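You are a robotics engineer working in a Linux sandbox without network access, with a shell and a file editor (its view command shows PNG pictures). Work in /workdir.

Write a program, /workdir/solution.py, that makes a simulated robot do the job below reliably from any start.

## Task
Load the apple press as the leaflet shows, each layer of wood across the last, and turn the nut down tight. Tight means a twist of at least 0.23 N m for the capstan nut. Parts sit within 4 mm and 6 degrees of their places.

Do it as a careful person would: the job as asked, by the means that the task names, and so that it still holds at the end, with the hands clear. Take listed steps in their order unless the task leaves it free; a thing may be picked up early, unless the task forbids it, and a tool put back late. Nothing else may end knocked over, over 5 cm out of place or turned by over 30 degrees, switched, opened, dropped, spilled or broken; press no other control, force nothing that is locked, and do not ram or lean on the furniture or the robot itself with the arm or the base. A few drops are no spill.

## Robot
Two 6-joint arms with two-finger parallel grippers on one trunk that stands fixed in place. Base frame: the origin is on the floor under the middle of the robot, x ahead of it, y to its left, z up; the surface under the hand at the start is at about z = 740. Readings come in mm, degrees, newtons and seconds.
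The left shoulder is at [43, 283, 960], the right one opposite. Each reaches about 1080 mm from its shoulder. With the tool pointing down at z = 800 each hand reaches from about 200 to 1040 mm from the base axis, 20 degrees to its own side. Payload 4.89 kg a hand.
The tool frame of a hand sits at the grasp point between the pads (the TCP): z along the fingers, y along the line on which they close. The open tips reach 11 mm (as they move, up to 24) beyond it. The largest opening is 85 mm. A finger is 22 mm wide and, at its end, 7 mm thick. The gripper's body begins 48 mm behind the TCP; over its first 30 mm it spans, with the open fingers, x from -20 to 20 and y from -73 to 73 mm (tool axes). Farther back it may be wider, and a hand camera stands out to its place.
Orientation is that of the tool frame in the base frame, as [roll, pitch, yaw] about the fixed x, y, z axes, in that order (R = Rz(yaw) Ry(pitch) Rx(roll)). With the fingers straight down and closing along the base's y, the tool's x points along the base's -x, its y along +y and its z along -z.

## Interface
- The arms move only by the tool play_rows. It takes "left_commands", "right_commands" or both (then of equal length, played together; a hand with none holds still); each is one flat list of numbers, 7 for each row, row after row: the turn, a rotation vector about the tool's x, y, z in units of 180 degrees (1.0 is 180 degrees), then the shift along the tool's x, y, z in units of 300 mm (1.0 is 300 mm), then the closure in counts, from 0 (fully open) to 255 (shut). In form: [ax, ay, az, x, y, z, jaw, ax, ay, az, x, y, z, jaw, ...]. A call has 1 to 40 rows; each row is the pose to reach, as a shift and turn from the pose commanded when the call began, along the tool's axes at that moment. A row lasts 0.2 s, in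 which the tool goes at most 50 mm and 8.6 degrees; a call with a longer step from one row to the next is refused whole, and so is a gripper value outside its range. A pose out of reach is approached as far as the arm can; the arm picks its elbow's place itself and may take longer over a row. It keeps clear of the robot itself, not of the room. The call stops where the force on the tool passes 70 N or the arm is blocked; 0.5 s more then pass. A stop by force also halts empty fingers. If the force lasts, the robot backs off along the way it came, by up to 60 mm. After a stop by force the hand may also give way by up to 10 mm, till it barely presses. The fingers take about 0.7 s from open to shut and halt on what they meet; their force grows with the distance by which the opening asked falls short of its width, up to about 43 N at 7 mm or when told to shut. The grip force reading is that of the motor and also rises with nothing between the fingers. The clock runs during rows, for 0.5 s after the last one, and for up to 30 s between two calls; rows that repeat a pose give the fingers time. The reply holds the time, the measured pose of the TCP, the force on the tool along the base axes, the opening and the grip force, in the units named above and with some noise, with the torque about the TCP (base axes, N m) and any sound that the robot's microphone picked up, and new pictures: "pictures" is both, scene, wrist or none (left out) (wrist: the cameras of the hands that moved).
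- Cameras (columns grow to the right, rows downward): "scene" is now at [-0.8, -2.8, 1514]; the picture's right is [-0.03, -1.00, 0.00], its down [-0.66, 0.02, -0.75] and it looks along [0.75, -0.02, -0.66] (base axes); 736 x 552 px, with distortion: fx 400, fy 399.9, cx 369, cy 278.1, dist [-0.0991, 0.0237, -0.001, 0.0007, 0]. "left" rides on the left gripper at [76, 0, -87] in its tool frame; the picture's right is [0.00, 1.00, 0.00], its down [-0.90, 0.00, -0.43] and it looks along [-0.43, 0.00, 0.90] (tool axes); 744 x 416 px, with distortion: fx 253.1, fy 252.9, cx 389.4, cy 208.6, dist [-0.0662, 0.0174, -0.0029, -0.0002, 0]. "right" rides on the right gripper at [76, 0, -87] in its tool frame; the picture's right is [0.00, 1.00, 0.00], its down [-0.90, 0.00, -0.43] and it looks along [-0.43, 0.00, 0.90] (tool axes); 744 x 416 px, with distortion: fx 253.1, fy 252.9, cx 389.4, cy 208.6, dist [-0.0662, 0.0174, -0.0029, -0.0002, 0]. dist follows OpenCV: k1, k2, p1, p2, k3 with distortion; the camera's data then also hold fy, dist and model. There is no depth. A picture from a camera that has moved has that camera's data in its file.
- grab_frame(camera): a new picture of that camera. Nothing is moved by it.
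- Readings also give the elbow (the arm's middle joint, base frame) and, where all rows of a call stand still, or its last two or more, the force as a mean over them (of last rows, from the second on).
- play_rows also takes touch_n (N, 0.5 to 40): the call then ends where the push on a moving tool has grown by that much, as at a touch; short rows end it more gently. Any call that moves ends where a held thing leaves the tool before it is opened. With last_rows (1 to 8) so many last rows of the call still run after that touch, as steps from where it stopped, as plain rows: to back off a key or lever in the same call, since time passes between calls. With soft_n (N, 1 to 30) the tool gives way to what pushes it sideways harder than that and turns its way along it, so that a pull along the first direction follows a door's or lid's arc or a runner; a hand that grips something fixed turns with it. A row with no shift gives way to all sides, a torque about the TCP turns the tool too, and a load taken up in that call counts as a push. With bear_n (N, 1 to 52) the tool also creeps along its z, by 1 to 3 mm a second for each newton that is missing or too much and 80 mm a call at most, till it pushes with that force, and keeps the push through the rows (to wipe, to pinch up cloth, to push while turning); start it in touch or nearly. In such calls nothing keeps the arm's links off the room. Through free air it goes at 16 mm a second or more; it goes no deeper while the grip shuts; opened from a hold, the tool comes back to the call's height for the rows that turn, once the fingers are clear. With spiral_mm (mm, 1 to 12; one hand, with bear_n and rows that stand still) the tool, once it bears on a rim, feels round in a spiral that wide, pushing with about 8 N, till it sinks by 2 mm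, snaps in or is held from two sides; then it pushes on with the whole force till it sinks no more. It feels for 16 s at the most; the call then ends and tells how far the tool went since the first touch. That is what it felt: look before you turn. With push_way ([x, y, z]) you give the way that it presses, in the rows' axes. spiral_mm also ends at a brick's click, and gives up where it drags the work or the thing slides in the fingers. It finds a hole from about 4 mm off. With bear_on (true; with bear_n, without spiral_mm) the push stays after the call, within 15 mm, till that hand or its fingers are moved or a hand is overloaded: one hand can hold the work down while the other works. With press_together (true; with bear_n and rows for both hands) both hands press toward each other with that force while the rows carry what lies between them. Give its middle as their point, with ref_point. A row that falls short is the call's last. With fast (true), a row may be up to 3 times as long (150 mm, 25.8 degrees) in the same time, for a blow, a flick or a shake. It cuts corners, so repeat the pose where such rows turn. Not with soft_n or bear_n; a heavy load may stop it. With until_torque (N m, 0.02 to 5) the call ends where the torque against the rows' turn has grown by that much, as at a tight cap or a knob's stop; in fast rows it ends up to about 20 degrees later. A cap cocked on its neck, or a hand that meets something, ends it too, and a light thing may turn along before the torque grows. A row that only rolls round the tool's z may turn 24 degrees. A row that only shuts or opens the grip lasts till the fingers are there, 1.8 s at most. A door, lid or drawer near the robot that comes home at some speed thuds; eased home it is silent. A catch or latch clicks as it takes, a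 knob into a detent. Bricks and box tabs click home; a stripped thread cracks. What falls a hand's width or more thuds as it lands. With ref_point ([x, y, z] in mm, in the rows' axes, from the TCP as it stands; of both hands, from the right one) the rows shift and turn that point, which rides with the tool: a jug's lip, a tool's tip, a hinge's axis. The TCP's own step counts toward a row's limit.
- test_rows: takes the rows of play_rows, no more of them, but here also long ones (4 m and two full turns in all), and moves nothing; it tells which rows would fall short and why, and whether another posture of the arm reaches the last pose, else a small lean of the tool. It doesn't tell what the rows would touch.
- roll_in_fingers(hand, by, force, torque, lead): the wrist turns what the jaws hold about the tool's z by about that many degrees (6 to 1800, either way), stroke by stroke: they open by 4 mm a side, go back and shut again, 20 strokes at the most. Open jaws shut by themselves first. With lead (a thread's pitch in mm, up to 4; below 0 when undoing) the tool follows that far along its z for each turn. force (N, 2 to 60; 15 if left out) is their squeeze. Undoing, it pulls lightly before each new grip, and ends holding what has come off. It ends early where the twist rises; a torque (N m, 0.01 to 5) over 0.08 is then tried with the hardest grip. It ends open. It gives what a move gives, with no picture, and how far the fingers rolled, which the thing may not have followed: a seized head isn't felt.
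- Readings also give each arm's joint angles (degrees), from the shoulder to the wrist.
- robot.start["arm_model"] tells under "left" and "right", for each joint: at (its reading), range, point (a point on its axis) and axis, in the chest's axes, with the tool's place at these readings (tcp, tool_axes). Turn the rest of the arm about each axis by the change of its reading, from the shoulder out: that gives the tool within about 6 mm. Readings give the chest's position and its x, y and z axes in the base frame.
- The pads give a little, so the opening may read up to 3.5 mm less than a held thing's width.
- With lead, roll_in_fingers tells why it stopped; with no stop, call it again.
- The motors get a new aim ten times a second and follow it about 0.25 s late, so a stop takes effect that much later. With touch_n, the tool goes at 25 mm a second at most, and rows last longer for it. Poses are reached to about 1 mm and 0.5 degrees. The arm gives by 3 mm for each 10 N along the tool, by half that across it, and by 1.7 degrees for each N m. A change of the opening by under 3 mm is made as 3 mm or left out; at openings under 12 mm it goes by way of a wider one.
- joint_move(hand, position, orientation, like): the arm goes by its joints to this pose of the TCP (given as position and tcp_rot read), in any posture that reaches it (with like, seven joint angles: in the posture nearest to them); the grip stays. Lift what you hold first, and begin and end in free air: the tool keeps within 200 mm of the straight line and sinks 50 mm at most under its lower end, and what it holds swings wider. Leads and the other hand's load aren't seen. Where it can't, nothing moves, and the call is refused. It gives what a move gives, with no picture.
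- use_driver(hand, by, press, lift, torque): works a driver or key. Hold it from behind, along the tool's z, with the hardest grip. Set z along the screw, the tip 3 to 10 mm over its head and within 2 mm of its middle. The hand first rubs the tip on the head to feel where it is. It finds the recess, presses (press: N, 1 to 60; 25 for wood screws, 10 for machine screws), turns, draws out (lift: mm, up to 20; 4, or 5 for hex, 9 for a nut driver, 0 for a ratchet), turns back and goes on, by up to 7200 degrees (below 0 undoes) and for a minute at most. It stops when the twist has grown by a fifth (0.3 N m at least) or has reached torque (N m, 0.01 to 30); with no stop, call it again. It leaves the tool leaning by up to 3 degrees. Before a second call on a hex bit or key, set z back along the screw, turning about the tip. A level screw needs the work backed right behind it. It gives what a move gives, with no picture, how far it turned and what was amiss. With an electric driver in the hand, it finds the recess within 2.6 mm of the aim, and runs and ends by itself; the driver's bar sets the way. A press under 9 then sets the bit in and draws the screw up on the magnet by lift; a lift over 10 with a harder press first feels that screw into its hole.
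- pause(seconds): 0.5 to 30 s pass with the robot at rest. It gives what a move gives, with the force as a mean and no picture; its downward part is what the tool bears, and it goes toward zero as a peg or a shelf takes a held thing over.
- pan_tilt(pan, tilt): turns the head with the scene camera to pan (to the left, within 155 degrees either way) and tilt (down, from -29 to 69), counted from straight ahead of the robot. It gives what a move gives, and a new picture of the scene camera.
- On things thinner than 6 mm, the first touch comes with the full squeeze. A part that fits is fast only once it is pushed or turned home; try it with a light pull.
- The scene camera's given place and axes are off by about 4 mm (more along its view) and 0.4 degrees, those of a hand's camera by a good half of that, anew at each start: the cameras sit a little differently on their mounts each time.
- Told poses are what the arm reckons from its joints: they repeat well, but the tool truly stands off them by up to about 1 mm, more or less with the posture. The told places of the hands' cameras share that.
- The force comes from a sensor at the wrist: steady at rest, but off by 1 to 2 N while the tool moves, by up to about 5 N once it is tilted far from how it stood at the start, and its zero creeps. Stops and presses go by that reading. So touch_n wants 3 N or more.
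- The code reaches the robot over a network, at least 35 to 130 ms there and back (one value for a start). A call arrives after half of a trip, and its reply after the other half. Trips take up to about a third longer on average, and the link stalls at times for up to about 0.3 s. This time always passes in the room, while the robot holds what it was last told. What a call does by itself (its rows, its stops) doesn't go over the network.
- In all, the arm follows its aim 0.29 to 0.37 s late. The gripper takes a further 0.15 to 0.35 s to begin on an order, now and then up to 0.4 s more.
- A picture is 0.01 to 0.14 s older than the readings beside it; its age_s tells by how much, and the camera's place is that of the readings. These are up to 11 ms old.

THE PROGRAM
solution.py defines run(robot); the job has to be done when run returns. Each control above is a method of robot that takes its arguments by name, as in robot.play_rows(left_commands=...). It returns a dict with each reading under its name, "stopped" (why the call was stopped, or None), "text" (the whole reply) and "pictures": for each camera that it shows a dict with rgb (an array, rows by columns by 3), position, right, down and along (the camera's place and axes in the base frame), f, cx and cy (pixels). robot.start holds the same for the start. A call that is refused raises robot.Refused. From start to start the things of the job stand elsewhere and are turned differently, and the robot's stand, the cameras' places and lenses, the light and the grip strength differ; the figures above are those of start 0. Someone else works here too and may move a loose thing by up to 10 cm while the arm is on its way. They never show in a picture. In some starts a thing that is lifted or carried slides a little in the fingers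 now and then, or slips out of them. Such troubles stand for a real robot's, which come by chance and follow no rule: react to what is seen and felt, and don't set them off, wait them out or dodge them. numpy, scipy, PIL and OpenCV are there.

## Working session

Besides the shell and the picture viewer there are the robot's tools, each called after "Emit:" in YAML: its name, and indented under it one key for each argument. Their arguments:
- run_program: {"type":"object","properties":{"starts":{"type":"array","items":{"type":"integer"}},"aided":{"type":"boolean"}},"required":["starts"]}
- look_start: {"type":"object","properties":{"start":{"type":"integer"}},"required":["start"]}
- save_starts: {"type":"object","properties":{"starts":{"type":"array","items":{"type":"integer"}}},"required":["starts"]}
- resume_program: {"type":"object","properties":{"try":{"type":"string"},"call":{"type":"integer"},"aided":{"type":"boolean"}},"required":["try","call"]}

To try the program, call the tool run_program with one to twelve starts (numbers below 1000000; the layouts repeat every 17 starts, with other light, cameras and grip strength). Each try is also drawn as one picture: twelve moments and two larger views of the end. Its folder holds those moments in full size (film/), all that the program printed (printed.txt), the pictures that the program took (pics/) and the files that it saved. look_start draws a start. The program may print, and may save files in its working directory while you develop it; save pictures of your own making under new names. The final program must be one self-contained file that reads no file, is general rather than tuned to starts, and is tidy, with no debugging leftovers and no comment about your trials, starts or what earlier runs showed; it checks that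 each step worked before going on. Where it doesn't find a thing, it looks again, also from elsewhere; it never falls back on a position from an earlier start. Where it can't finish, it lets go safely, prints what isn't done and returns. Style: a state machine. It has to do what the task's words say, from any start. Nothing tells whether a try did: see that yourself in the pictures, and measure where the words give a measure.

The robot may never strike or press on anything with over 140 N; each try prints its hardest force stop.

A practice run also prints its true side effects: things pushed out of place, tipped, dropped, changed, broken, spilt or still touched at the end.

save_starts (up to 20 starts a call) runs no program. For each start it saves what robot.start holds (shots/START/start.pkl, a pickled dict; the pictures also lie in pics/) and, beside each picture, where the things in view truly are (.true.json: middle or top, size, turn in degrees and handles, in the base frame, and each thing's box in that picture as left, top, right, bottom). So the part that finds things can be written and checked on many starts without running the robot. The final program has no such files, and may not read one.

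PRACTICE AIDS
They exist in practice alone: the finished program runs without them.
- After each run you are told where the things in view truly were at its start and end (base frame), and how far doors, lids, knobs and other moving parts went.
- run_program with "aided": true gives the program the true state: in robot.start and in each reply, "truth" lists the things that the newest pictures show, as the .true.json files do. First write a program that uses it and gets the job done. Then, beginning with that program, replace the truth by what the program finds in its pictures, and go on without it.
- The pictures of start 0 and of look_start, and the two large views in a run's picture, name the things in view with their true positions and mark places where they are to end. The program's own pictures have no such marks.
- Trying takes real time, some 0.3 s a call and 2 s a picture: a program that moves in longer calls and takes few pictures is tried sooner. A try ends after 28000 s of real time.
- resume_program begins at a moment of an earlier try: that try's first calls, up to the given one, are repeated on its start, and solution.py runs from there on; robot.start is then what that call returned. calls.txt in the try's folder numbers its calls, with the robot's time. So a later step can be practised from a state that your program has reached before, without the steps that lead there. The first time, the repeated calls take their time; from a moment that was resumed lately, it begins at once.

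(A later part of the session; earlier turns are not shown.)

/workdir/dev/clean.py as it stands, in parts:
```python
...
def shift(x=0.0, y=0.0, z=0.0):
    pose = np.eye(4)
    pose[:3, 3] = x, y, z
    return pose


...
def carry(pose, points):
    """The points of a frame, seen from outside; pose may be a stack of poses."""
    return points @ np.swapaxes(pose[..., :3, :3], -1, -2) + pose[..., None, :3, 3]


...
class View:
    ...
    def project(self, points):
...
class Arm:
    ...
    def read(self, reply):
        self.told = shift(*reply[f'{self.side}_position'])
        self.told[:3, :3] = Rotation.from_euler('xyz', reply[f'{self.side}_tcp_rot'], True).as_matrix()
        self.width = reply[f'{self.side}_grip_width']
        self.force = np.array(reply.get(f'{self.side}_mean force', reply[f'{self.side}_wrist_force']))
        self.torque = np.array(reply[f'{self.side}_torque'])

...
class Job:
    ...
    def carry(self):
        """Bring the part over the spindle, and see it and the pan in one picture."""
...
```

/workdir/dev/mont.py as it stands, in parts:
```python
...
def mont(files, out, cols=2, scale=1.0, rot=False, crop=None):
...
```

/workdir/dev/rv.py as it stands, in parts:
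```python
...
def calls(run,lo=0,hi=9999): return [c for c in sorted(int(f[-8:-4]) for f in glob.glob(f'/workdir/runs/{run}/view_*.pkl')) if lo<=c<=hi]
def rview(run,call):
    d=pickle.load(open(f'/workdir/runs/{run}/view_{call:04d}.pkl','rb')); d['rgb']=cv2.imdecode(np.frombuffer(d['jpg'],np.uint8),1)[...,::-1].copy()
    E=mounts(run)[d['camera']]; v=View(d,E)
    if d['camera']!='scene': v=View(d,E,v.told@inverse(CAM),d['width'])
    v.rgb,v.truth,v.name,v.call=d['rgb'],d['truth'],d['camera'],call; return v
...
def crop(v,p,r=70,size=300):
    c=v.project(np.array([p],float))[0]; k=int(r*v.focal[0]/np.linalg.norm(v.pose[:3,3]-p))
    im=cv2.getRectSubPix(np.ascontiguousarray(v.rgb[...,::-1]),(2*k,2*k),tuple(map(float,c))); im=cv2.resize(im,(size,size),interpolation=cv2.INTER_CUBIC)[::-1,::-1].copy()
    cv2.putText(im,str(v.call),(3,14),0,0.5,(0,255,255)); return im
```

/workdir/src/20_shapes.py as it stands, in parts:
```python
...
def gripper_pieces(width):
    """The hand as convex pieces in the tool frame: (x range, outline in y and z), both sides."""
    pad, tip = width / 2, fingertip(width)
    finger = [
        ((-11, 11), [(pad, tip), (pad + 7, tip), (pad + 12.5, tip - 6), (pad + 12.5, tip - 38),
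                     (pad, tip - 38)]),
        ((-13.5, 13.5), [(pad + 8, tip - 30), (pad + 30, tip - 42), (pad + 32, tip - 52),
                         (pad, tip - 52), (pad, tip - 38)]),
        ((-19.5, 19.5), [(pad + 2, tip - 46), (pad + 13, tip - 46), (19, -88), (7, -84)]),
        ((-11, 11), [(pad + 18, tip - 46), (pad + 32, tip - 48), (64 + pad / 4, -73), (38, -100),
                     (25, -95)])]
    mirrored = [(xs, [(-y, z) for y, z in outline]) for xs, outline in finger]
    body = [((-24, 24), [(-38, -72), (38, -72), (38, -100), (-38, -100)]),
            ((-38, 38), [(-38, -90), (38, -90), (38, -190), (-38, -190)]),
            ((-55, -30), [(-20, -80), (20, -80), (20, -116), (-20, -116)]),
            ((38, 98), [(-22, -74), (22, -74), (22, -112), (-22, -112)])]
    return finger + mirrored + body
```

```bash
cd /workdir && cat dev/rv.py dev/lg.py dev/snap.py dev/mont.py dev/build.py && ls && ls runs* 2>/dev/null | tail -30; du -sh . 
```

```text
"""views saved by the tracer"""
import sys,re; sys.path.insert(0,'/workdir/dev')
from snap import *
_M={}
def log(run): return open(f'/workdir/runs/{run}/log.txt').read().split('\n')
def mounts(run):
    if run not in _M:
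        m=eval([l for l in log(run) if 'mounts' in l][0].split('mounts')[1]); _M[run]={'left':np.array(m[0]),'right':np.array(m[1]),'scene':np.zeros(9)}
    return _M[run]
def calls(run,lo=0,hi=9999): return [c for c in sorted(int(f[-8:-4]) for f in glob.glob(f'/workdir/runs/{run}/view_*.pkl')) if lo<=c<=hi]
def rview(run,call):
    d=pickle.load(open(f'/workdir/runs/{run}/view_{call:04d}.pkl','rb')); d['rgb']=cv2.imdecode(np.frombuffer(d['jpg'],np.uint8),1)[...,::-1].copy()
    E=mounts(run)[d['camera']]; v=View(d,E)
    if d['camera']!='scene': v=View(d,E,v.told@inverse(CAM),d['width'])
    v.rgb,v.truth,v.name,v.call=d['rgb'],d['truth'],d['camera'],call; return v
def had(run,call):
    """the scene as last listed up to that call (tilts left out)"""
    n=0; cur=[]; last=[]
    for l in log(run):
        m=re.match(r'\s+#(\d+)',l)
        if m: n=int(m.group(1))
        if n>call: break
        if 'mounts' in l: last=[]
        m=re.match(r'   have (.*) m([\d.]+) (\[.*?\]) yaw ([-\d.]+) tilt ([\d.]+)',l)
        if m: last.append(Thing(SHAPES[m.group(1)],shift(*eval(m.group(3)))@turn(Z,float(m.group(4))),float(m.group(2))))
    return last
def crop(v,p,r=70,size=300):
    c=v.project(np.array([p],float))[0]; k=int(r*v.focal[0]/np.linalg.norm(v.pose[:3,3]-p))
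    im=cv2.getRectSubPix(np.ascontiguousarray(v.rgb[...,::-1]),(2*k,2*k),tuple(map(float,c))); im=cv2.resize(im,(size,size),interpolation=cv2.INTER_CUBIC)[::-1,::-1].copy()
    cv2.putText(im,str(v.call),(3,14),0,0.5,(0,255,255)); return im
import sys,re
# lg.py RUN FROM TO [all]: compact log between calls
run,a,b=sys.argv[1],int(sys.argv[2]),int(sys.argv[3]); full=len(sys.argv)>4; n=0; last=None
for l in open(f'/workdir/runs/{run}/log.txt'):
    m=re.match(r'\s+#(\d+)',l)
    if m: n=int(m.group(1))
    if not a<=n<=b or 'grab' in l or 'has_gone' in l or l.startswith('   have'): continue
    if m and not full and 'stopped' not in l and 'heard' not in l: continue
    if 'fit[measure_load' in l and last and 'fit[measure_load' in last: last=None; continue
    last=l
    l=re.sub(r"\{'touch_n': ([\d.]+)\}",r'T\1',l); l=re.sub(r' at call| play|true |; the commanded pose is now the measured one|stopped in row \d+ \(\w+ hand\):','',l).replace(', ',',').replace('half-moon board','half').replace('measure_load','load').replace('follow_press','fp')
    print(l.strip()[:165])
import sys, os, glob, pickle
sys.path.insert(0,'/workdir/dev')
from data import *
import clean, types
def load_state(path, k=0):
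    """Job restored from a tracer snapshot (offline, no robot)."""
    shapes={v.name:v for v in vars(clean).values() if isinstance(v,Shape)}
    robot=FakeRobot(k)
    class U(pickle.Unpickler):
        def persistent_load(s,key):
            return {'shape':lambda:shapes[key[1]],'view':lambda:None,'place':lambda:PLACES[key[1]],'robot':lambda:robot,'state':lambda:key[1]}[key[0]]()
    fields,state=U(open(path,'rb')).load(); seen={}
    def conv(o):
        if id(o) in seen: return seen[id(o)]
        if hasattr(o,'_cls'):
            new=seen[id(o)]=object.__new__(getattr(clean,o._cls))
            if o._cls=='Arm': vars(new).update(vars(Arm(robot,o.side)))
            for kk,v in vars(o).items():
                if kk!='_cls': setattr(new,kk,[] if kk=='views' else conv(v))
            return new
        if isinstance(o,list): return [conv(x) for x in o]
        if isinstance(o,tuple): return tuple(conv(x) for x in o)
        if isinstance(o,dict): return {kk:conv(x) for kk,x in o.items()}
        return o
    job=Job(robot); vars(job).update(conv(fields)); return job
def run_view(run, call, job, w=85):
    """The picture taken by that call."""
    import re
    log=open(f'/workdir/runs/{run}/log.txt').read()
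    calls=[(int(m.group(1)),m.group(2)) for m in re.finditer(r"#(\d+) t\d+ grab  \{'camera': '(\w+)'",log)]
    fs=[f for f in sorted(glob.glob(f'/workdir/runs/{run}/pics/*.png')) if not os.path.basename(f).startswith('000') and 'scene' not in f]
    i=[c for c,_ in calls].index(call); side=calls[i][1]
    assert side in fs[i]
    return view(fs[i], [a for a in job.arms if a.side==side][0].error, w)
import sys, cv2, numpy as np
def mont(files, out, cols=2, scale=1.0, rot=False, crop=None):
    ims=[]
    for f in files:
        im=cv2.imread(f) if isinstance(f,str) else f
        if crop: im=im[crop[1]:crop[3],crop[0]:crop[2]]
        if rot: im=im[::-1,::-1]
        im=cv2.resize(im,None,fx=scale,fy=scale,interpolation=cv2.INTER_CUBIC if scale>1 else cv2.INTER_AREA)
        if isinstance(f,str): cv2.putText(im,f.split('/')[-1],(4,14),0,0.45,(0,255,255),1)
        ims.append(im)
    h=max(i.shape[0] for i in ims); w=max(i.shape[1] for i in ims)
    rows=(len(ims)+cols-1)//cols
    M=np.zeros((rows*h,cols*w,3),np.uint8)
    for k,i in enumerate(ims): M[k//cols*h:k//cols*h+i.shape[0],k%cols*w:k%cols*w+i.shape[1]]=i
    cv2.imwrite(out,M)
if __name__=='__main__':
    import argparse
    a=argparse.ArgumentParser(); a.add_argument('out'); a.add_argument('files',nargs='+'); a.add_argument('-c',type=int,default=2); a.add_argument('-s',type=float,default=1); a.add_argument('-r',action='store_true'); a.add_argument('--crop')
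    a=a.parse_args(); mont(a.files,a.out,a.c,a.s,a.r,[int(v) for v in a.crop.split(',')] if a.crop else None)
import glob, sys
text='\n\n'.join(open(f).read().rstrip('\n')+'\n' for f in sorted(glob.glob('/workdir/src/*.py')))
open('/workdir/dev/clean.py','w').write(text)
if 'debug' in sys.argv: text+=open('/workdir/dev/tracer.py').read()
open('/workdir/solution.py','w').write(text)
dev
pics
runs
shots
solution.py
src
start0
w
008_start2
008_start3
008_start4
008_start5
008_start6
008_start7
008_start8
008_start9
009_start12
009_start13
009_start14
009_start15
009_start16
010_start11
011_start11
012_start11
013_start11
014_start2
015_start0
015_start10
015_start16
015_start6
016_start17
016_start23
016_start27
016_start33
017_start18
017_start21
017_start25
017_start32
1.4G	.
```

```bash
cd /workdir && export OMP_NUM_THREADS=1 OPENBLAS_NUM_THREADS=1 && cat > w/t10.py <<'EOF'
import sys; sys.path.insert(0,'/workdir/dev')
from rv import *
from mont import mont
run='017_start25'
cs=calls(run,395,420); print(cs)
ims=[]
for c in [403]+[x for x in calls(run,0,12)][2:3]:
    v=rview(run,c); im=np.ascontiguousarray(v.rgb[...,::-1]).copy()
    cn,_=cv2.findContours(v.free,cv2.RETR_LIST,cv2.CHAIN_APPROX_NONE); cv2.drawContours(im,cn,-1,(0,255,0),1)
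    tool=shift(*v.error[6:])@v.tool
    for r,z,col in ((39,-90,(0,0,255)),(38,-72,(255,0,0))):
        a=np.radians(np.arange(0,360,3)); p=v.project(carry(tool,np.c_[r*np.cos(a),r*np.sin(a),0*a+z]))
        for q in p: cv2.circle(im,tuple(map(int,q)),1,col,-1)
    ims.append(im)
mont(ims,'w/a.png',1,1.3)
EOF
python3 w/t10.py
```

```text
[395, 397, 399, 401, 403, 405, 408, 410, 412, 414, 416, 419]
```

View /workdir/w/a.png

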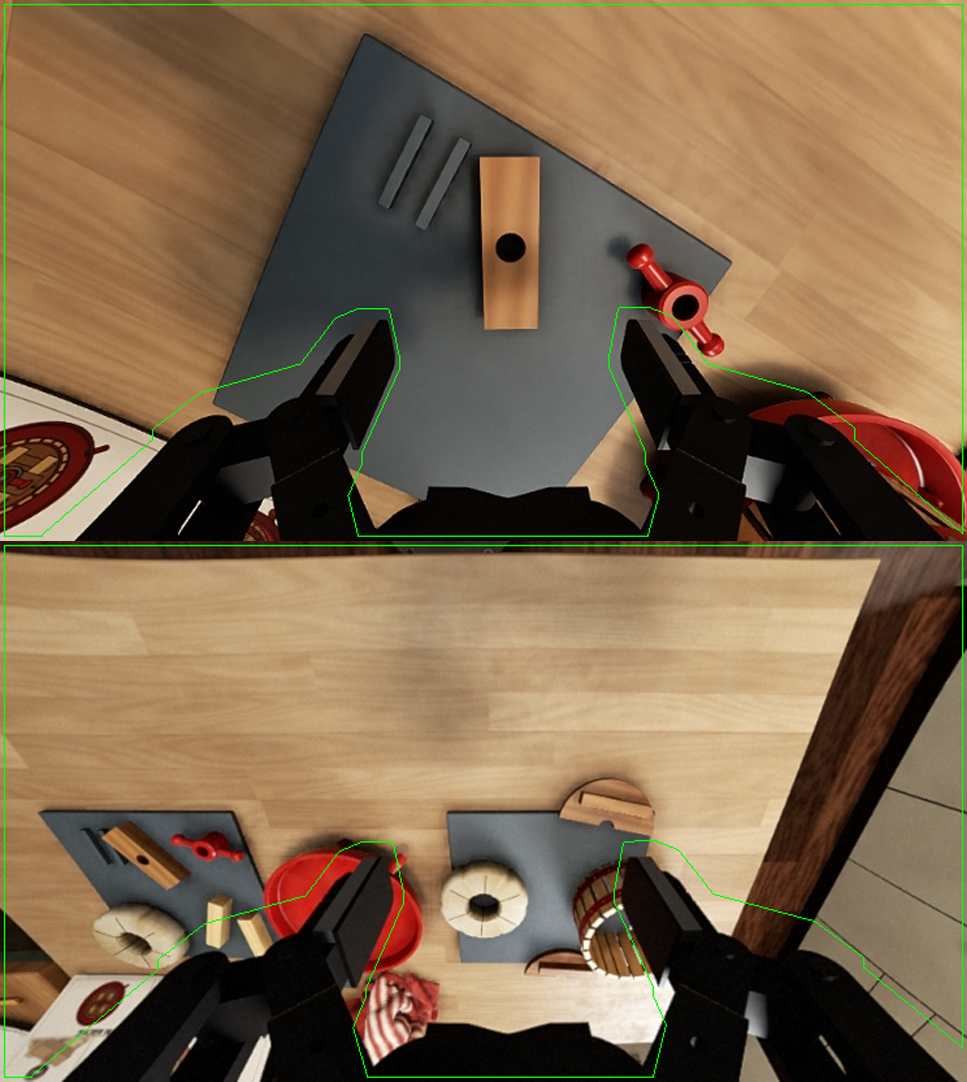

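```bash
cd /workdir && export OMP_NUM_THREADS=1 OPENBLAS_NUM_THREADS=1 && cp -r src w/src_v3 && python3 - <<'EOF'
p='src/20_shapes.py'; s=open(p).read()
s=s.replace("""    body = [((-24, 24), [(-38, -72), (38, -72), (38, -100), (-38, -100)]),
""","""    body = [((-20, 20), [(-13, -53), (13, -53), (26, -64), (26, -72), (-26, -72), (-26, -64)]),
            ((-24, 24), [(-38, -72), (38, -72), (38, -100), (-38, -100)]),
""")
open(p,'w').write(s)
EOF
python3 dev/build.py debug && python3 w/t10.py && python3 dev/lg.py 017_start32 330 520 | head -120
```

```text
[395, 397, 399, 401, 403, 405, 408, 410, 412, 414, 416, 419]
== SEARCH 330
snapshot failed PicklingError("Can't pickle <class '<run_path>.Push'>: import of module '<run_path>' failed")
fit[fp] pan n1 m0.72 moved [-0.9,2.1,0.0] [834.7,-20.2,740.0] yaw 0.0 tilt 0.0 | ERR [-2.3,1.8,0.0] dyaw 0.0 tilt 0
fit[fp] pan n1 m0.74 moved [0.8,0.4,0.0] [836.3,-21.9,740.0] yaw 0.0 tilt 0.0 | ERR [-0.7,0.1,0.0] dyaw 0.0 tilt 0
fit[fp] pan n1 m0.77 moved [-0.2,1.5,-0.0] [835.3,-20.8,740.0] yaw 0.0 tilt 0.0 | ERR [-1.7,1.2,0.0] dyaw 0.0 tilt 0
fit[find_parts] nut n3 m0.63 moved [-0.3,1.4,2.4] [665.2,-378.6,740.0] yaw 133.4 tilt 1.9 | ERR [-1.4,1.2,-0.0] dyaw 2.4 tilt 0
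fit[find_parts] washer n3 m0.79 moved [-0.8,-0.1,-0.2] [761.5,-378.0,757.1] yaw -0.1 tilt 2.8 | ERR [-1.3,1.1,-0.4] dyaw 0.0 tilt 0
fit[find_parts] beam n3 m0.73 moved [-1.9,3.5,2.0] [800.4,-218.5,750.9] yaw 55.0 tilt 1.5 | ERR [-0.9,0.6,0.9] dyaw 0.0 tilt 0
fit[review_stack] cage n3 m0.71 moved [0.1,-0.3,-0.1] [835.6,-20.0,780.0] yaw -20.6 tilt 0.1 | ERR [-1.4,0.9,0.5] dyaw 0.0 tilt 0
fit[review_stack] half n3 m0.69 moved [0.4,-0.3,0.5] [835.1,-19.6,846.6] yaw 93.6 tilt 0.5 | ERR [-1.3,0.6,0.7] dyaw -0.4 tilt 0
fit[review_stack] half n3 m0.71 moved [0.0,-0.2,0.1] [837.5,-20.7,845.9] yaw -85.4 tilt 1.1 | ERR [-1.3,0.9,0.4] dyaw 0.6 tilt 0
fit[review_stack] block n3 m0.66 moved [-0.3,-0.5,-0.0] [833.8,9.3,871.9] yaw -176.2 tilt 0.7 | ERR [-2.2,1.2,-0.1] dyaw -0.2 tilt 0
mounts [[-1.59,0.94,-3.34,-0.02,0.07,0.04,0.0,0.38,0.61],[-1.98,0.86,4.62,0.13,0.2,-0.05,-0.96,-0.98,-0.5]]
== CHOOSE 338
snapshot failed PicklingError("Can't pickle <class '<run_path>.Push'>: import of module '<run_path>' failed")
plan block right cost 6.5 place 5 grip at [-41.0,0.0,35.0] lean 12 askew 0 open 38
== APPROACH 338
snapshot failed PicklingError("Can't pickle <class '<run_path>.Push'>: import of module '<run_path>' failed")
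fit[measure] block n1 m0.85 moved [0.7,-1.5,0.4] [873.0,-313.1,750.9] yaw 12.8 tilt 0.2 | ERR [-0.9,-0.1,0.9] dyaw -0.2 tilt 0
fit[measure] block n1 m0.85 moved [0.7,0.2,0.0] [873.7,-312.9,750.0] yaw 12.8 tilt 0.0 | ERR [-0.3,0.1,0.0] dyaw -0.2 tilt 0
== GRASP 340
#345 t708 7 T15 r [834.8,-321.4,820.3] [-179.8,12.1,-167.5] w0.0 F[-0.9,0.2,-0.8] T[-0.02,-0.16,0.0] !!  the held thing left the tool
** SETBACK  the held thing left the tool
== RECOVER 345
snapshot failed PicklingError("Can't pickle <class '<run_path>.Push'>: import of module '<run_path>' failed")
== SEARCH 348
snapshot failed PicklingError("Can't pickle <class '<run_path>.Push'>: import of module '<run_path>' failed")
fit[fp] pan n1 m0.79 moved [-0.8,-1.1,0.0] [834.7,-22.1,740.0] yaw 0.0 tilt 0.0 | ERR [-2.3,-0.1,0.0] dyaw 0.0 tilt 0
fit[fp] pan n1 m0.76 moved [0.8,-0.5,-0.0] [836.2,-21.5,740.0] yaw 0.0 tilt 0.0 | ERR [-0.8,0.5,0.0] dyaw 0.0 tilt 0
fit[fp] pan n1 m0.80 moved [-1.2,-1.1,0.0] [834.2,-22.1,740.0] yaw 0.0 tilt 0.0 | ERR [-2.8,-0.1,0.0] dyaw 0.0 tilt 0
fit[find_parts] washer n3 m0.82 moved [-0.2,-1.2,0.5] [761.3,-379.2,757.6] yaw -0.0 tilt 2.2 | ERR [-1.6,-0.1,0.1] dyaw 0.0 tilt 0
fit[find_parts] beam n3 m0.71 moved [-0.8,-1.2,-0.4] [799.2,-219.7,750.5] yaw 54.9 tilt 0.7 | ERR [-1.7,-0.6,0.5] dyaw -0.1 tilt 0
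fit[review_stack] cage n3 m0.72 moved [0.2,-0.3,0.2] [835.5,-20.8,780.3] yaw -20.7 tilt 0.3 | ERR [-1.6,-0.0,0.8] dyaw 0.0 tilt 0
fit[review_stack] half n2 m0.70 moved [0.4,-0.2,0.3] [834.8,-20.3,846.5] yaw 93.5 tilt 0.0 | ERR [-1.6,-0.3,0.5] dyaw -0.5 tilt 0
fit[review_stack] half n2 m0.68 moved [0.2,0.2,0.4] [837.3,-21.1,846.1] yaw -85.6 tilt 0.9 | ERR [-1.5,0.3,0.6] dyaw 0.4 tilt 0
fit[review_stack] block n2 m0.77 moved [-0.3,-0.8,0.4] [833.4,8.1,872.3] yaw -176.2 tilt 0.8 | ERR [-2.6,-0.1,0.3] dyaw -0.2 tilt 0
mounts [[-1.59,0.94,-3.34,-0.02,0.07,0.04,0.0,0.38,0.61],[-1.98,0.86,4.62,0.13,0.2,-0.05,-0.96,-0.98,-0.5]]
== CHOOSE 356
snapshot failed PicklingError("Can't pickle <class '<run_path>.Push'>: import of module '<run_path>' failed")
plan block right cost 6.8 place 5 grip at [-36.1,0.0,35.6] lean 22 askew 0 open 38
== APPROACH 356
snapshot failed PicklingError("Can't pickle <class '<run_path>.Push'>: import of module '<run_path>' failed")
fit[measure] block n1 m0.86 moved [1.0,0.1,0.3] [867.9,-314.8,750.9] yaw 12.9 tilt 1.1 | ERR [-1.1,0.4,0.9] dyaw -0.1 tilt 0
fit[measure] block n1 m0.85 moved [0.6,0.5,0.0] [868.5,-314.4,750.0] yaw 12.8 tilt 0.0 | ERR [-0.5,0.6,0.0] dyaw -0.2 tilt 0
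== GRASP 358
== CARRY 363
snapshot failed PicklingError("Can't pickle <class '<run_path>.Push'>: import of module '<run_path>' failed")
fit[load] block n1 m0.76 moved [0.5,-0.1,0.5] [763.0,-87.1,967.1] yaw 3.5 tilt 0.3 | ERR [0.0,-0.0,0.1] dyaw 0.5 tilt 0
fit[load] block n1 m0.78 moved [1.2,0.0,0.2] [763.7,-86.9,966.9] yaw 3.5 tilt 0.3 | ERR [0.7,0.1,-0.1] dyaw 0.5 tilt 0
fit[load] block n1 m0.72 moved [-0.0,0.4,-0.2] [836.8,-51.1,966.9] yaw 3.8 tilt 0.4 | ERR [-0.3,-0.1,-0.1] dyaw -0.2 tilt 0
fit[fp] pan n1 m0.74 moved [1.6,0.2,0.0] [836.7,-21.6,740.0] yaw 0.0 tilt 0.0 | ERR [-0.3,0.4,0.0] dyaw 0.0 tilt 0
== LOWER 368
#373 t765 5 T5.0 r [803.8,-53.2,908.6] [-179.9,22.4,-176.0] w22.1 F[-0.4,0.4,0.1] T[-0.02,-0.09,0.01] !!  the force on the tool changed by as much as was asked; the 
fit[load] block n1 m0.74 moved [-0.1,-0.1,0.1] [838.9,-51.6,872.9] yaw 3.9 tilt 0.4 | ERR [-0.2,0.4,0.9] dyaw -0.1 tilt 1
fit[load] block n1 m0.76 moved [-1.2,-0.1,0.9] [837.7,-51.8,873.8] yaw 3.8 tilt 0.8 | ERR [-1.3,0.4,1.8] dyaw -0.2 tilt 1
== RELEASE 374
== CHECK 377
snapshot failed PicklingError("Can't pickle <class '<run_path>.Push'>: import of module '<run_path>' failed")
fit[fp] pan n1 m0.71 moved [-1.0,-0.7,0.0] [835.7,-22.4,740.0] yaw 0.0 tilt 0.0 | ERR [-1.3,-0.4,0.0] dyaw 0.0 tilt 0
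fit[check] block n1 m0.73 moved [-0.2,-0.4,-0.1] [837.8,-53.1,872.0] yaw 4.0 tilt 1.8 | ERR [-1.3,-0.8,-0.0] dyaw 0.0 tilt 0
fit[review_stack] cage n1 m0.83 moved [-0.0,-0.2,-0.3] [835.6,-21.2,779.8] yaw -20.6 tilt 0.4 | ERR [-1.3,-0.5,0.3] dyaw 0.0 tilt 0
fit[review_stack] half n1 m0.72 moved [0.3,-1.1,0.1] [835.4,-20.9,846.4] yaw 94.8 tilt 0.7 | ERR [-1.1,-1.7,0.3] dyaw 0.8 tilt 0
fit[review_stack] block n1 m0.84 moved [-0.1,0.3,-0.3] [834.3,9.3,871.6] yaw -176.3 tilt 3.8 | ERR [-1.8,0.6,-0.4] dyaw -0.3 tilt 0
== CHOOSE 379
snapshot failed PicklingError("Can't pickle <class '<run_path>.Push'>: import of module '<run_path>' failed")
plan beam right cost 5.7 place 7 grip at [-8.8,0.0,33.8] lean 22 askew 0 open 50
== APPROACH 379
snapshot failed PicklingError("Can't pickle <class '<run_path>.Push'>: import of module '<run_path>' failed")
fit[measure] beam n1 m0.76 moved [1.3,1.2,0.5] [800.5,-218.5,751.0] yaw 54.9 tilt 0.3 | ERR [-0.4,0.5,1.0] dyaw -0.1 tilt 0
fit[measure] beam n1 m0.77 moved [0.5,0.6,0.1] [801.0,-217.8,750.1] yaw 54.9 tilt 0.0 | ERR [0.0,1.2,0.1] dyaw -0.1 tilt 0
== GRASP 381
== CARRY 386
snapshot failed PicklingError("Can't pickle <class '<run_path>.Push'>: import of module '<run_path>' failed")
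** SETBACK TEST DROP of beam at row 7
== RECOVER 388
snapshot failed PicklingError("Can't pickle <class '<run_path>.Push'>: import of module '<run_path>' failed")
== SEARCH 390
snapshot failed PicklingError("Can't pickle <class '<run_path>.Push'>: import of module '<run_path>' failed")
fit[fp] pan n1 m0.70 moved [-0.4,2.3,0.0] [835.2,-20.1,740.0] yaw 0.0 tilt 0.0 | ERR [-1.8,1.9,0.0] dyaw 0.0 tilt 0
fit[fp] pan n1 m0.71 moved [0.8,1.0,0.0] [836.4,-21.4,740.0] yaw 0.0 tilt 0.0 | ERR [-0.6,0.6,0.0] dyaw 0.0 tilt 0
fit[fp] pan n1 m0.74 moved [1.0,1.9,0.0] [836.7,-20.5,740.0] yaw 0.0 tilt 0.0 | ERR [-0.3,1.5,0.0] dyaw 0.0 tilt 0
fit[find_parts] nut n2 m0.63 moved [0.2,-0.4,0.4] [665.3,-379.1,740.4] yaw 132.9 tilt 2.1 | ERR [-1.1,0.8,0.3] dyaw 1.9 tilt 0
fit[find_parts] washer n1 m0.61 moved [1.4,-0.6,-0.5] [762.9,-379.5,757.2] yaw -0.1 tilt 3.0 | ERR [-0.2,-0.7,-0.3] dyaw 0.0 tilt 0
fit[review_stack] cage n3 m0.69 moved [0.5,-0.5,-0.1] [837.0,-19.9,780.1] yaw -20.7 tilt 0.3 | ERR [-0.3,1.0,0.6] dyaw 0.0 tilt 0
fit[review_stack] half n3 m0.60 moved [0.6,-0.1,0.9] [836.0,-19.4,846.9] yaw 93.2 tilt 1.0 | ERR [-0.4,1.1,1.1] dyaw -0.8 tilt 0
fit[review_stack] block n3 m0.74 moved [-0.4,-0.5,0.3] [834.4,9.8,872.2] yaw -176.0 tilt 1.3 | ERR [-1.6,1.6,0.2] dyaw -0.0 tilt 0
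fit[review_stack] block n3 m0.82 moved [0.3,0.2,0.1] [838.4,-51.0,872.1] yaw 3.4 tilt 0.7 | ERR [-0.6,1.1,0.1] dyaw 0.4 tilt 0
** SETBACK a beam is not found
== RECOVER 396
snapshot failed PicklingError("Can't pickle <class '<run_path>.Push'>: import of module '<run_path>' failed")
== SURVEY 396
snapshot failed PicklingError("Can't pickle <class '<run_path>.Push'>: import of module '<run_path>' failed")
fit[review_stack] cage n3 m0.64 moved [0.6,-0.8,0.3] [837.3,-22.3,780.4] yaw -20.8 tilt 0.3 | ERR [0.1,-1.2,0.9] dyaw 0.0 tilt 0
fit[review_stack] half n3 m0.63 moved [0.4,-0.6,0.9] [836.2,-20.6,847.1] yaw 94.6 tilt 1.2 | ERR [-0.2,-1.4,1.1] dyaw 0.6 tilt 0
fit[review_stack] block n3 m0.72 moved [-0.8,-0.3,0.8] [834.4,8.1,872.7] yaw -175.8 tilt 1.3 | ERR [-1.6,-0.2,0.7] dyaw 0.2 tilt 0
fit[review_stack] block n3 m0.82 moved [-0.4,0.4,1.4] [838.0,-52.8,873.4] yaw 3.3 tilt 1.4 | ERR [-1.0,-0.5,1.4] dyaw 0.3 tilt 0
fit[find_parts] nut n3 m0.67 moved [0.1,-1.8,1.2] [666.1,-381.4,741.5] yaw 131.0 tilt 1.9 | ERR [-1.0,-1.0,1.5] dyaw -0.0 tilt 0
fit[find_parts] washer n3 m0.78 moved [-0.2,0.0,0.2] [762.6,-379.7,757.4] yaw -0.1 tilt 0.4 | ERR [-0.4,-0.7,-0.1] dyaw 0.0 tilt 0
mounts [[-1.59,0.94,-3.34,-0.02,0.07,0.04,0.0,0.38,0.61],[-1.98,0.86,4.62,0.13,0.2,-0.05,-0.96,-0.98,-0.5]]
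cpu 12 s
== CHOOSE 425
snapshot failed PicklingError("Can't pickle <class '<run_path>.Push'>: import of module '<run_path>' failed")
plan beam right cost 5.4 place 7 grip at [8.8,0.0,33.8] lean 22 askew 0 open 50
== APPROACH 425
snapshot failed PicklingError("Can't pickle <class '<run_path>.Push'>: import of module '<run_path>' failed")
fit[measure] beam n1 m0.79 moved [-0.5,1.4,-1.3] [408.6,-83.5,740.8] yaw 68.2 tilt 1.2 | ERR [-0.6,0.6,0.8] dyaw 0.2 tilt 0
fit[measure] beam n1 m0.79 moved [-0.3,0.1,-0.0] [408.3,-83.3,740.0] yaw 68.3 tilt 0.0 | ERR [-0.7,0.7,-0.0] dyaw 0.3 tilt 0
== GRASP 427
== CARRY 432
snapshot failed PicklingError("Can't pickle <class '<run_path>.Push'>: import of module '<run_path>' failed")
fit[load] beam n1 m0.78 moved [-1.0,0.5,-0.2] [759.1,-60.6,968.7] yaw -86.1 tilt 0.7 | ERR [-2.8,-0.7,-0.3] dyaw -0.1 tilt 0
fit[load] beam n1 m0.77 moved [-1.0,0.5,-0.3] [759.1,-60.7,968.7] yaw -86.0 tilt 0.5 | ERR [-2.8,-0.7,-0.3] dyaw -0.0 tilt 0
fit[load] beam n1 m0.78 moved [-0.3,-0.0,0.1] [835.7,-21.8,967.7] yaw -86.0 tilt 0.2 | ERR [-2.2,-0.8,-0.3] dyaw 0.0 tilt 0
fit[fp] pan n1 m0.65 moved [-1.7,-0.5,-0.0] [834.8,-23.0,740.0] yaw 0.0 tilt 0.0 | ERR [-2.2,-1.0,0.0] dyaw 0.0 tilt 0
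== LOWER 437
#442 t900 5 T5.0 r [837.9,-31.8,928.7] [179.5,-22.3,93.4] w34.0 F[-1.8,-0.7,1.0] T[0.03,-0.22,-0.1] !!  the force on the tool changed by as much as was asked; the co
fit[load] beam n1 m0.68 moved [-0.1,0.2,0.2] [834.5,-22.9,894.0] yaw -86.6 tilt 1.2 | ERR [-2.3,-0.9,-0.0] dyaw -0.6 tilt 0
fit[load] beam n1 m0.64 moved [-0.2,-0.1,2.0] [834.6,-23.6,895.8] yaw -86.9 tilt 1.9 | ERR [-2.4,-1.3,1.8] dyaw -0.9 tilt 0
== RELEASE 443
== CHECK 446
```

```bash
cd /workdir && sed -i "s/if not a<=n<=b or 'grab' in l/if not a<=n<=b or 'snapshot' in l or 'grab' in l/" dev/lg.py && tail -5 runs/017_start32/calls.txt | cut -c1-150; grep -n "nut" runs/017_start32/log.txt | tail -12 | cut -c1-170; grep "mounts" runs/017_start32/log.txt | tail -1; for r in runs/01[5-7]*; do grep -B3 "SETBACK.*left the tool" $r/log.txt | grep -a "^  #" | grep "left the" | cut -c1-110 | sed "s|^|$r |"; done
```

```text
621 1221.9 s grab_frame
622 1227.3 s play_rows
623 1228.5 s play_rows
624 1229.6 s play_rows
625 1230.8 s play_rows
1538:    fit[measure] nut n4 m0.65 moved [-0.2, -0.0, -0.5] [739.3, 173.1, 749.2] yaw 59.0 tilt 1.1 | ERR [1.6, -0.7, -0.8] dyaw 0.0 true tilt 0
1539:    fit[measure] nut n4 m0.65 moved [0.2, 0.1, -0.3] [739.5, 173.2, 749.7] yaw 59.0 tilt 0.1 | ERR [1.5, -0.8, -0.3] dyaw 0.0 true tilt 0
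1550:    fit[measure_load] nut n1 m0.52 moved [0.8, 0.4, -0.1] [770.6, 16.7, 968.2] yaw -65.8 tilt 1.6 | ERR [0.7, 0.3, -0.8] dyaw 1.2 true tilt 0
1551:    fit[measure_load] nut n1 m0.51 moved [0.8, 0.5, 0.0] [770.6, 16.7, 968.3] yaw -65.7 tilt 1.4 | ERR [0.7, 0.4, -0.7] dyaw 1.3 true tilt 0
1552:    fit[measure_load] nut n1 m0.52 moved [1.1, 0.0, -0.3] [770.8, 16.2, 968.0] yaw -66.2 tilt 1.7 | ERR [1.0, -0.2, -1.0] dyaw 0.8 true tilt 0
1556:    fit[measure_load] nut n1 m0.57 moved [0.1, 0.0, -0.3] [838.4, -22.2, 966.8] yaw -66.4 tilt 0.3 | ERR [0.4, -0.2, -0.2] dyaw 0.6 true tilt 2
1557:    fit[measure_load] nut n1 m0.56 moved [0.1, -0.0, -0.3] [838.3, -22.2, 966.8] yaw -66.6 tilt 0.3 | ERR [0.4, -0.3, -0.2] dyaw 0.4 true tilt 2
1558:    fit[measure_load] nut n1 m0.57 moved [0.4, -0.5, -0.6] [838.7, -22.8, 966.5] yaw -66.5 tilt 0.1 | ERR [0.7, -0.8, -0.5] dyaw 0.5 true tilt 2
1565:    fit[measure_load] nut n1 m0.53 moved [0.2, 0.1, 0.3] [838.2, -21.1, 933.8] yaw -66.3 tilt 0.8 | ERR [1.0, 0.1, -0.2] dyaw 0.7 true tilt 3
1566:    fit[measure_load] nut n1 m0.52 moved [0.2, 0.1, 0.3] [838.2, -21.0, 933.8] yaw -66.4 tilt 0.7 | ERR [1.0, 0.1, -0.2] dyaw 0.6 true tilt 3
1567:    fit[measure_load] nut n1 m0.53 moved [0.1, 0.3, 0.4] [838.1, -20.8, 933.9] yaw -66.3 tilt 0.8 | ERR [1.0, 0.3, -0.1] dyaw 0.7 true tilt 3
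1576:    fit[check] nut n1 m0.60 moved [-1.2, 0.8, 0.0] [838.6, -20.8, 933.1] yaw -66.7 tilt 1.1 | ERR [1.7, 1.0, 0.0] dyaw 0.3 true tilt 0
   mounts [[-1.59, 0.94, -3.34, -0.02, 0.07, 0.04, 0.0, 0.38, 0.61], [-1.98, 0.86, 4.62, 0.13, 0.2, -0.05, -0.96, -0.98, -0.5]]
runs/015_start6   #297 t617 play 3  r [795.4, -376.8, 782.4] [-179.1, 11.0, -135.0] w0.0 F[-2.03, 1.04, 4.63] T[-0.13, -0.1, -
runs/016_start17   #271 t546 play 20  r [697.1, -352.5, 888.4] [179.2, -2.7, -165.0] w0.0 F[-0.1, -0.3, -0.5] T[0.03, -0.01, 0.
runs/016_start23   #230 t448 play 13  r [859.6, -252.1, 908.5] [178.7, 11.5, -178.1] w0.0 F[-0.7, -0.4, 0.7] T[0.03, -0.1, -0.0
runs/016_start33   #231 t462 play 17  r [936.5, -285.6, 960.9] [-175.4, -29.8, 74.8] w0.0 F[-0.3, 0.7, -1.1] T[0.01, -0.01, -0.
runs/017_start25   #100 t200 play 17  l [714.7, 75.5, 905.5] [161.8, 0.1, 122.1] w29.9 F[-0.1, -0.9, -1.3] T[0.17, -0.05, 0.03]
runs/017_start25   #286 t615 play 7 {'touch_n': 15} r [895.5, -260.6, 817.7] [-179.6, 0.1, 179.8] w0.0 F[0.0, 0.6, -0.6] T[-0.0
runs/017_start32   #345 t708 play 7 {'touch_n': 15} r [834.8, -321.4, 820.3] [-179.8, 12.1, -167.5] w0.0 F[-0.9, 0.2, -0.8] T[-
runs/017_start32   #568 t1103 play 14  r [739.7, 165.3, 831.1] [175.7, 20.3, -116.7] w0.0 F[-0.7, -0.1, 0.3] T[0.01, -0.06, -0.
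```

View /workdir/w/a.png

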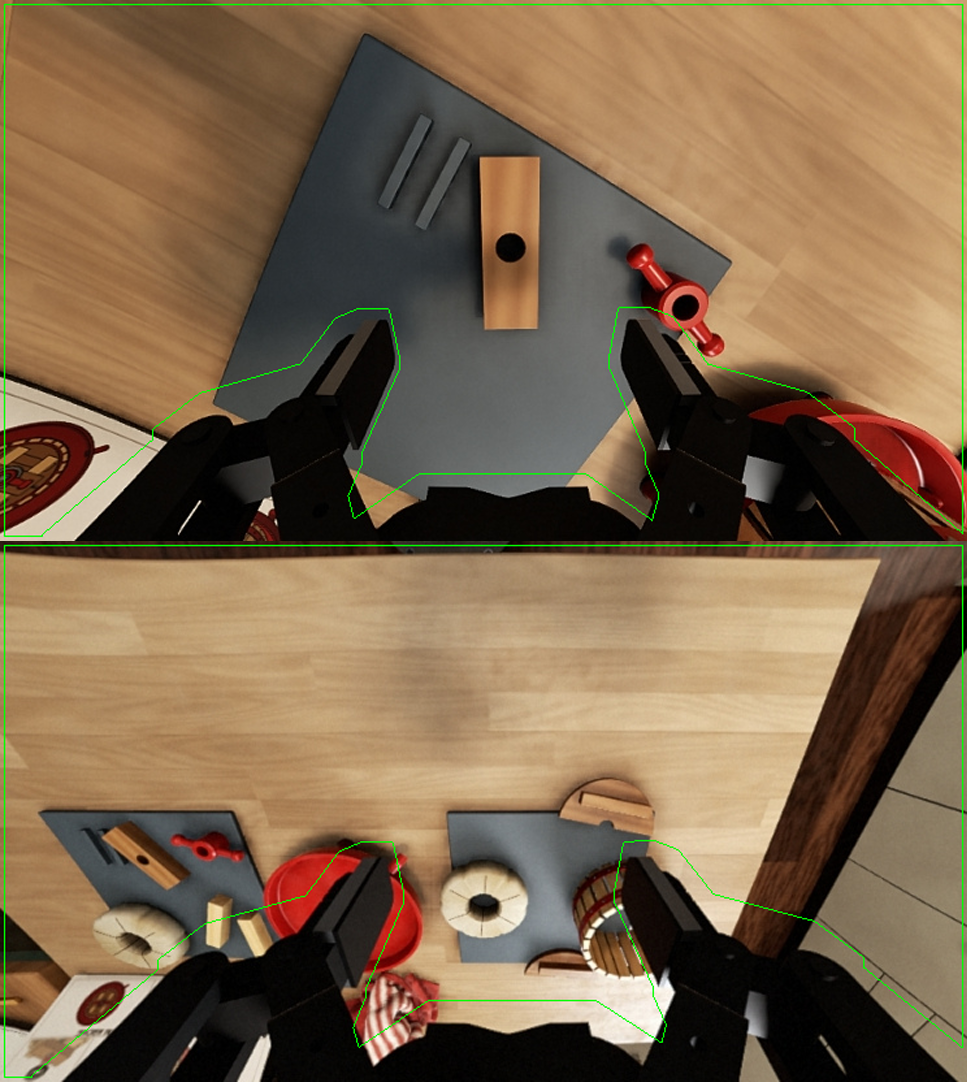

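```bash
cd /workdir && python3 dev/lg.py 017_start32 478 590 | grep -v "fit\[fp\|review_stack\|mounts" | cut -c1-150 | head -90
```

```text
fit[load] washer n1 m0.66 moved [-1.2,-0.4,-1.1] [788.3,-44.6,967.2] yaw 13.7 tilt 3.6 | ERR [-1.8,1.2,-0.3] dyaw 0.0 tilt 178
fit[load] washer n1 m0.65 moved [-1.3,-0.4,-1.1] [788.2,-44.6,967.1] yaw 13.7 tilt 4.1 | ERR [-1.9,1.2,-0.4] dyaw 0.0 tilt 178
fit[load] washer n1 m0.67 moved [-0.0,0.1,-0.0] [835.4,-20.4,968.5] yaw 14.1 tilt 0.4 | ERR [-1.6,1.6,0.0] dyaw 0.0 tilt 179
== LOWER 482
#487 t986 5 T5.0 r [838.8,-18.3,939.9] [-179.9,9.5,-106.4] w39.9 F[-0.2,-0.4,1.1] T[0.05,-0.02,0.01] !!  the force on the tool changed by as much as w
fit[load] washer n1 m0.61 moved [-0.2,-0.3,-0.2] [836.2,-20.8,913.7] yaw 13.6 tilt 0.5 | ERR [-1.8,1.1,-0.8] dyaw 0.0 tilt 179
fit[load] washer n1 m0.61 moved [-0.3,-0.5,0.2] [836.0,-21.1,914.1] yaw 13.6 tilt 0.4 | ERR [-1.9,0.9,-0.4] dyaw 0.0 tilt 179
== RELEASE 488
== CHECK 490
fit[check] washer n1 m0.76 moved [0.2,-0.4,-0.1] [835.8,-20.8,913.9] yaw 13.6 tilt 0.1 | ERR [-2.2,1.2,0.4] dyaw 0.0 tilt 180
== CHOOSE 492
plan nut right cost 4.5 place 9 grip at [4.8,1.2,30.4] lean 12 askew 0 open 47
== APPROACH 492
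fit[measure] nut n1 m0.62 moved [-0.0,0.3,-0.4] [665.8,-380.5,741.1] yaw 130.4 tilt 0.8 | ERR [-1.1,-0.7,1.1] dyaw -0.6 tilt 0
fit[measure] nut n1 m0.60 moved [0.9,-0.7,0.0] [666.7,-381.2,740.0] yaw 130.2 tilt 0.0 | ERR [-0.3,-1.2,0.0] dyaw -0.8 tilt 0
== GRASP 494
== CARRY 499
** SETBACK TEST DROP of nut at row 1
== RECOVER 501
== SEARCH 503
== CHOOSE 511
plan nut right cost 4.2 place 9 grip at [4.9,-0.0,30.4] lean 12 askew 0 open 47
== APPROACH 511
fit[measure] nut n1 m0.51 moved [-0.1,0.2,0.7] [532.3,-435.7,741.5] yaw 136.6 tilt 3.1 | ERR [-1.4,0.1,1.5] dyaw 6.6 tilt 180
fit[measure] nut n1 m0.52 moved [-0.1,0.9,0.1] [532.3,-434.8,740.1] yaw 130.9 tilt 0.1 | ERR [-1.7,0.2,0.1] dyaw 0.9 tilt 180
fit[measure] nut n4 m0.56 moved [0.1,-0.0,-0.1] [532.2,-435.8,740.7] yaw 137.2 tilt 3.2 | ERR [-1.2,-0.2,0.6] dyaw 7.2 tilt 180
fit[measure] nut n4 m0.55 moved [0.8,0.9,-0.3] [533.1,-434.9,739.7] yaw 131.4 tilt 0.1 | ERR [-0.9,0.1,-0.3] dyaw 1.4 tilt 180
== GRASP 513
== CARRY 518
fit[load] nut n1 m0.39 moved [-0.2,0.4,0.8] [764.4,-54.9,966.6] yaw -146.8 tilt 2.7 | ERR [-1.0,-1.6,0.6] dyaw 0.2 tilt 180
fit[load] nut n1 m0.45 moved [1.9,1.3,-3.1] [765.5,-54.8,962.8] yaw -149.3 tilt 7.2 | ERR [1.0,-0.6,-3.4] dyaw -2.3 tilt 180
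fit[load] nut n1 m0.41 moved [0.2,1.1,2.7] [837.5,-19.9,970.6] yaw -148.6 tilt 9.5 | ERR [-1.2,-0.6,1.4] dyaw -1.6 tilt 172
== LOWER 523
#526 t1059 6 T5.0 r [830.8,-25.4,968.9] [177.5,19.3,-143.9] w30.4 F[-1.3,-2.1,-0.1] T[0.13,-0.16,0.04] !!  the force on the tool changed by as much as
fit[load] nut n1 m0.42 moved [-0.0,0.0,-0.2] [835.4,-22.8,937.7] yaw -146.3 tilt 0.8 | ERR [-1.5,-1.6,-1.3] dyaw -2.3 tilt 173
fit[load] nut n1 m0.43 moved [3.5,2.1,-2.5] [839.2,-20.8,935.5] yaw -147.1 tilt 1.4 | ERR [2.0,0.5,-3.5] dyaw -3.1 tilt 173
#530 t1063 6 T5.0 r [830.9,-24.1,970.5] [177.3,20.0,-143.9] w30.4 F[-0.2,0.0,1.1] T[-0.02,0.02,0.04] !!  the force on the tool changed by as much as w
fit[load] nut n1 m0.44 moved [0.3,-0.0,0.0] [836.0,-21.3,939.4] yaw -146.2 tilt 0.3 | ERR [-1.0,-1.2,-1.6] dyaw -2.2 tilt 172
fit[load] nut n1 m0.46 moved [2.5,2.2,-1.6] [838.2,-18.7,937.8] yaw -145.4 tilt 0.8 | ERR [1.2,1.1,-3.2] dyaw -1.4 tilt 172
#535 t1068 6 T5.0 r [830.8,-24.3,970.4] [176.9,20.2,-144.1] w30.4 F[-1.1,-0.9,0.8] T[0.08,-0.08,0.05] !!  the force on the tool changed by as much as 
fit[load] nut n1 m0.44 moved [0.5,-0.2,-0.1] [836.5,-21.6,939.2] yaw -147.7 tilt 0.8 | ERR [0.3,-1.5,-1.8] dyaw -3.7 tilt 172
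fit[load] nut n1 m0.51 moved [0.5,3.0,1.9] [836.4,-18.3,941.2] yaw -142.3 tilt 0.1 | ERR [0.4,1.7,0.2] dyaw 1.7 tilt 172
#540 t1073 6 T5.0 r [830.3,-24.8,970.3] [175.8,19.6,-142.9] w30.4 F[-1.3,-1.3,0.4] T[0.04,-0.07,0.04] !!  the force on the tool changed by as much as 
fit[load] nut n1 m0.44 moved [0.3,0.2,0.4] [836.0,-21.6,939.4] yaw -147.0 tilt 0.9 | ERR [-0.3,-1.5,-1.6] dyaw -4.0 tilt 172
fit[load] nut n1 m0.41 moved [7.2,7.2,-4.4] [843.4,-13.9,934.6] yaw -145.2 tilt 3.6 | ERR [6.7,5.5,-6.4] dyaw -2.2 tilt 172
** SETBACK the nut does not go down
== RECOVER 542
== CARRY 543
fit[load] nut n1 m0.41 moved [-0.3,0.1,-0.4] [835.2,-22.1,967.7] yaw -145.3 tilt 1.7 | ERR [-0.4,-1.8,-1.3] dyaw -3.3 tilt 172
fit[load] nut n1 m0.49 moved [4.6,7.4,-4.9] [839.9,-13.6,963.3] yaw -141.6 tilt 4.0 | ERR [4.4,5.5,-5.7] dyaw 0.4 tilt 172
== LOWER 546
#549 t1082 5 T5.0 r [830.9,-24.6,970.5] [175.0,20.2,-143.7] w30.4 F[-1.2,-0.6,1.5] T[0.02,-0.04,0.03] !!  the force on the tool changed by as much as 
fit[load] nut n1 m0.41 moved [0.2,-0.3,-0.0] [836.2,-21.2,939.3] yaw -146.9 tilt 0.7 | ERR [0.4,-1.3,-1.7] dyaw -3.9 tilt 171
fit[load] nut n1 m0.48 moved [5.0,6.6,-4.0] [841.0,-13.5,935.3] yaw -142.6 tilt 3.8 | ERR [5.1,5.6,-5.7] dyaw 0.4 tilt 171
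#554 t1087 6 T5.0 r [830.4,-24.1,970.2] [175.9,20.3,-142.9] w30.4 F[-1.1,0.2,0.4] T[-0.02,-0.14,0.0] !!  the force on the tool changed by as much as w
fit[load] nut n1 m0.41 moved [-0.0,0.2,0.3] [836.0,-20.8,939.3] yaw -146.0 tilt 0.1 | ERR [-0.0,-1.7,-1.7] dyaw -3.0 tilt 171
fit[load] nut n1 m0.41 moved [1.7,3.0,-1.4] [837.6,-17.6,937.6] yaw -144.1 tilt 1.5 | ERR [1.7,1.0,-3.4] dyaw -1.1 tilt 171
#559 t1092 5 T5.0 r [829.9,-24.9,970.3] [175.7,20.0,-143.4] w30.4 F[-0.6,-1.0,0.8] T[0.09,-0.06,0.05] !!  the force on the tool changed by as much as 
fit[load] nut n1 m0.44 moved [0.1,-0.3,-0.2] [835.6,-22.0,939.1] yaw -146.7 tilt 0.3 | ERR [-0.4,-1.9,-1.9] dyaw -3.7 tilt 172
fit[load] nut n1 m0.42 moved [0.4,-0.1,-0.4] [835.9,-21.8,938.9] yaw -146.9 tilt 0.5 | ERR [-0.2,-1.7,-2.1] dyaw -3.9 tilt 172
#564 t1097 6 T5.0 r [830.1,-25.2,970.3] [175.2,20.3,-142.9] w30.4 F[0.0,0.0,0.5] T[0.04,-0.03,0.04] !!  the force on the tool changed by as much as wa
fit[load] nut n1 m0.44 moved [-0.3,0.5,0.0] [835.3,-21.4,939.2] yaw -146.1 tilt 0.5 | ERR [0.4,-1.5,-1.8] dyaw -4.1 tilt 171
fit[load] nut n1 m0.43 moved [0.6,0.7,-0.2] [836.6,-21.2,939.0] yaw -146.8 tilt 1.4 | ERR [1.3,-1.2,-2.0] dyaw -4.8 tilt 171
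** SETBACK the nut does not go down
== RECOVER 566
== SET_ASIDE 567
#568 t1103 14  r [739.7,165.3,831.1] [175.7,20.3,-116.7] w0.0 F[-0.7,-0.1,0.3] T[0.01,-0.06,-0.01] !!  the held thing left the tool
** SETBACK  the held thing left the tool
== RECOVER 568
== SEARCH 571
cpu 6 s
== CHOOSE 580
plan nut left cost 4.5 place None grip at [0.0,27.7,15.0] lean 90 askew 0 open 46
== APPROACH 580
fit[measure] nut n1 m0.54 moved [0.2,-0.6,-1.5] [658.1,205.3,750.9] yaw -133.8 tilt 88.8 | ERR [0.2,0.6,-3.8] dyaw 4.2 tilt 90
== GRASP 582
== SET_ASIDE 587
#590 t1163 32 T5.0 l [731.4,175.7,784.6] [125.2,0.1,59.8] w30.0 F[-2.0,-1.9,-0.7] T[0.08,-0.3,0.36] !!  the force on the tool changed by as much as wa
```

```bash
cd /workdir && export OMP_NUM_THREADS=1 OPENBLAS_NUM_THREADS=1 && cat > w/t11.py <<'EOF'
import sys; sys.path.insert(0,'/workdir/dev')
from rv import *
from mont import mont
run='017_start32'
print(calls(run,490,625))
ims=[]
for c in [494,513,520,523,608,611,614,621]:
    if c not in calls(run): c=min(calls(run),key=lambda k:abs(k-c))
    v=rview(run,c); t=[t for t in v.truth if 'nut' in t['name']][0]
    ims.append(crop(v,t['centre'],55,400)); print(c,t['centre'],t['tilt'],t['yaw'])
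mont(ims,'w/a.png',4,1)
EOF
python3 w/t11.py
```

```text
[492, 494, 505, 507, 509, 511, 513, 520, 523, 527, 531, 536, 541, 546, 550, 555, 560, 565, 574, 576, 578, 580, 582, 595, 597, 599, 601, 603, 610, 613, 617, 621]
494 [667.0, -380.0, 755.0] 0 131.0
513 [534.0, -435.0, 755.0] 180 130.0
520 [766.0, -53.0, 981.0] 180 -147.0
523 [837.0, -21.0, 984.0] 172 -147.0
610 [770.0, 16.0, 984.0] 0 -67.0
610 [770.0, 16.0, 984.0] 0 -67.0
613 [838.0, -22.0, 982.0] 2 -67.0
621 [837.0, -22.0, 948.0] 0 -67.0
```

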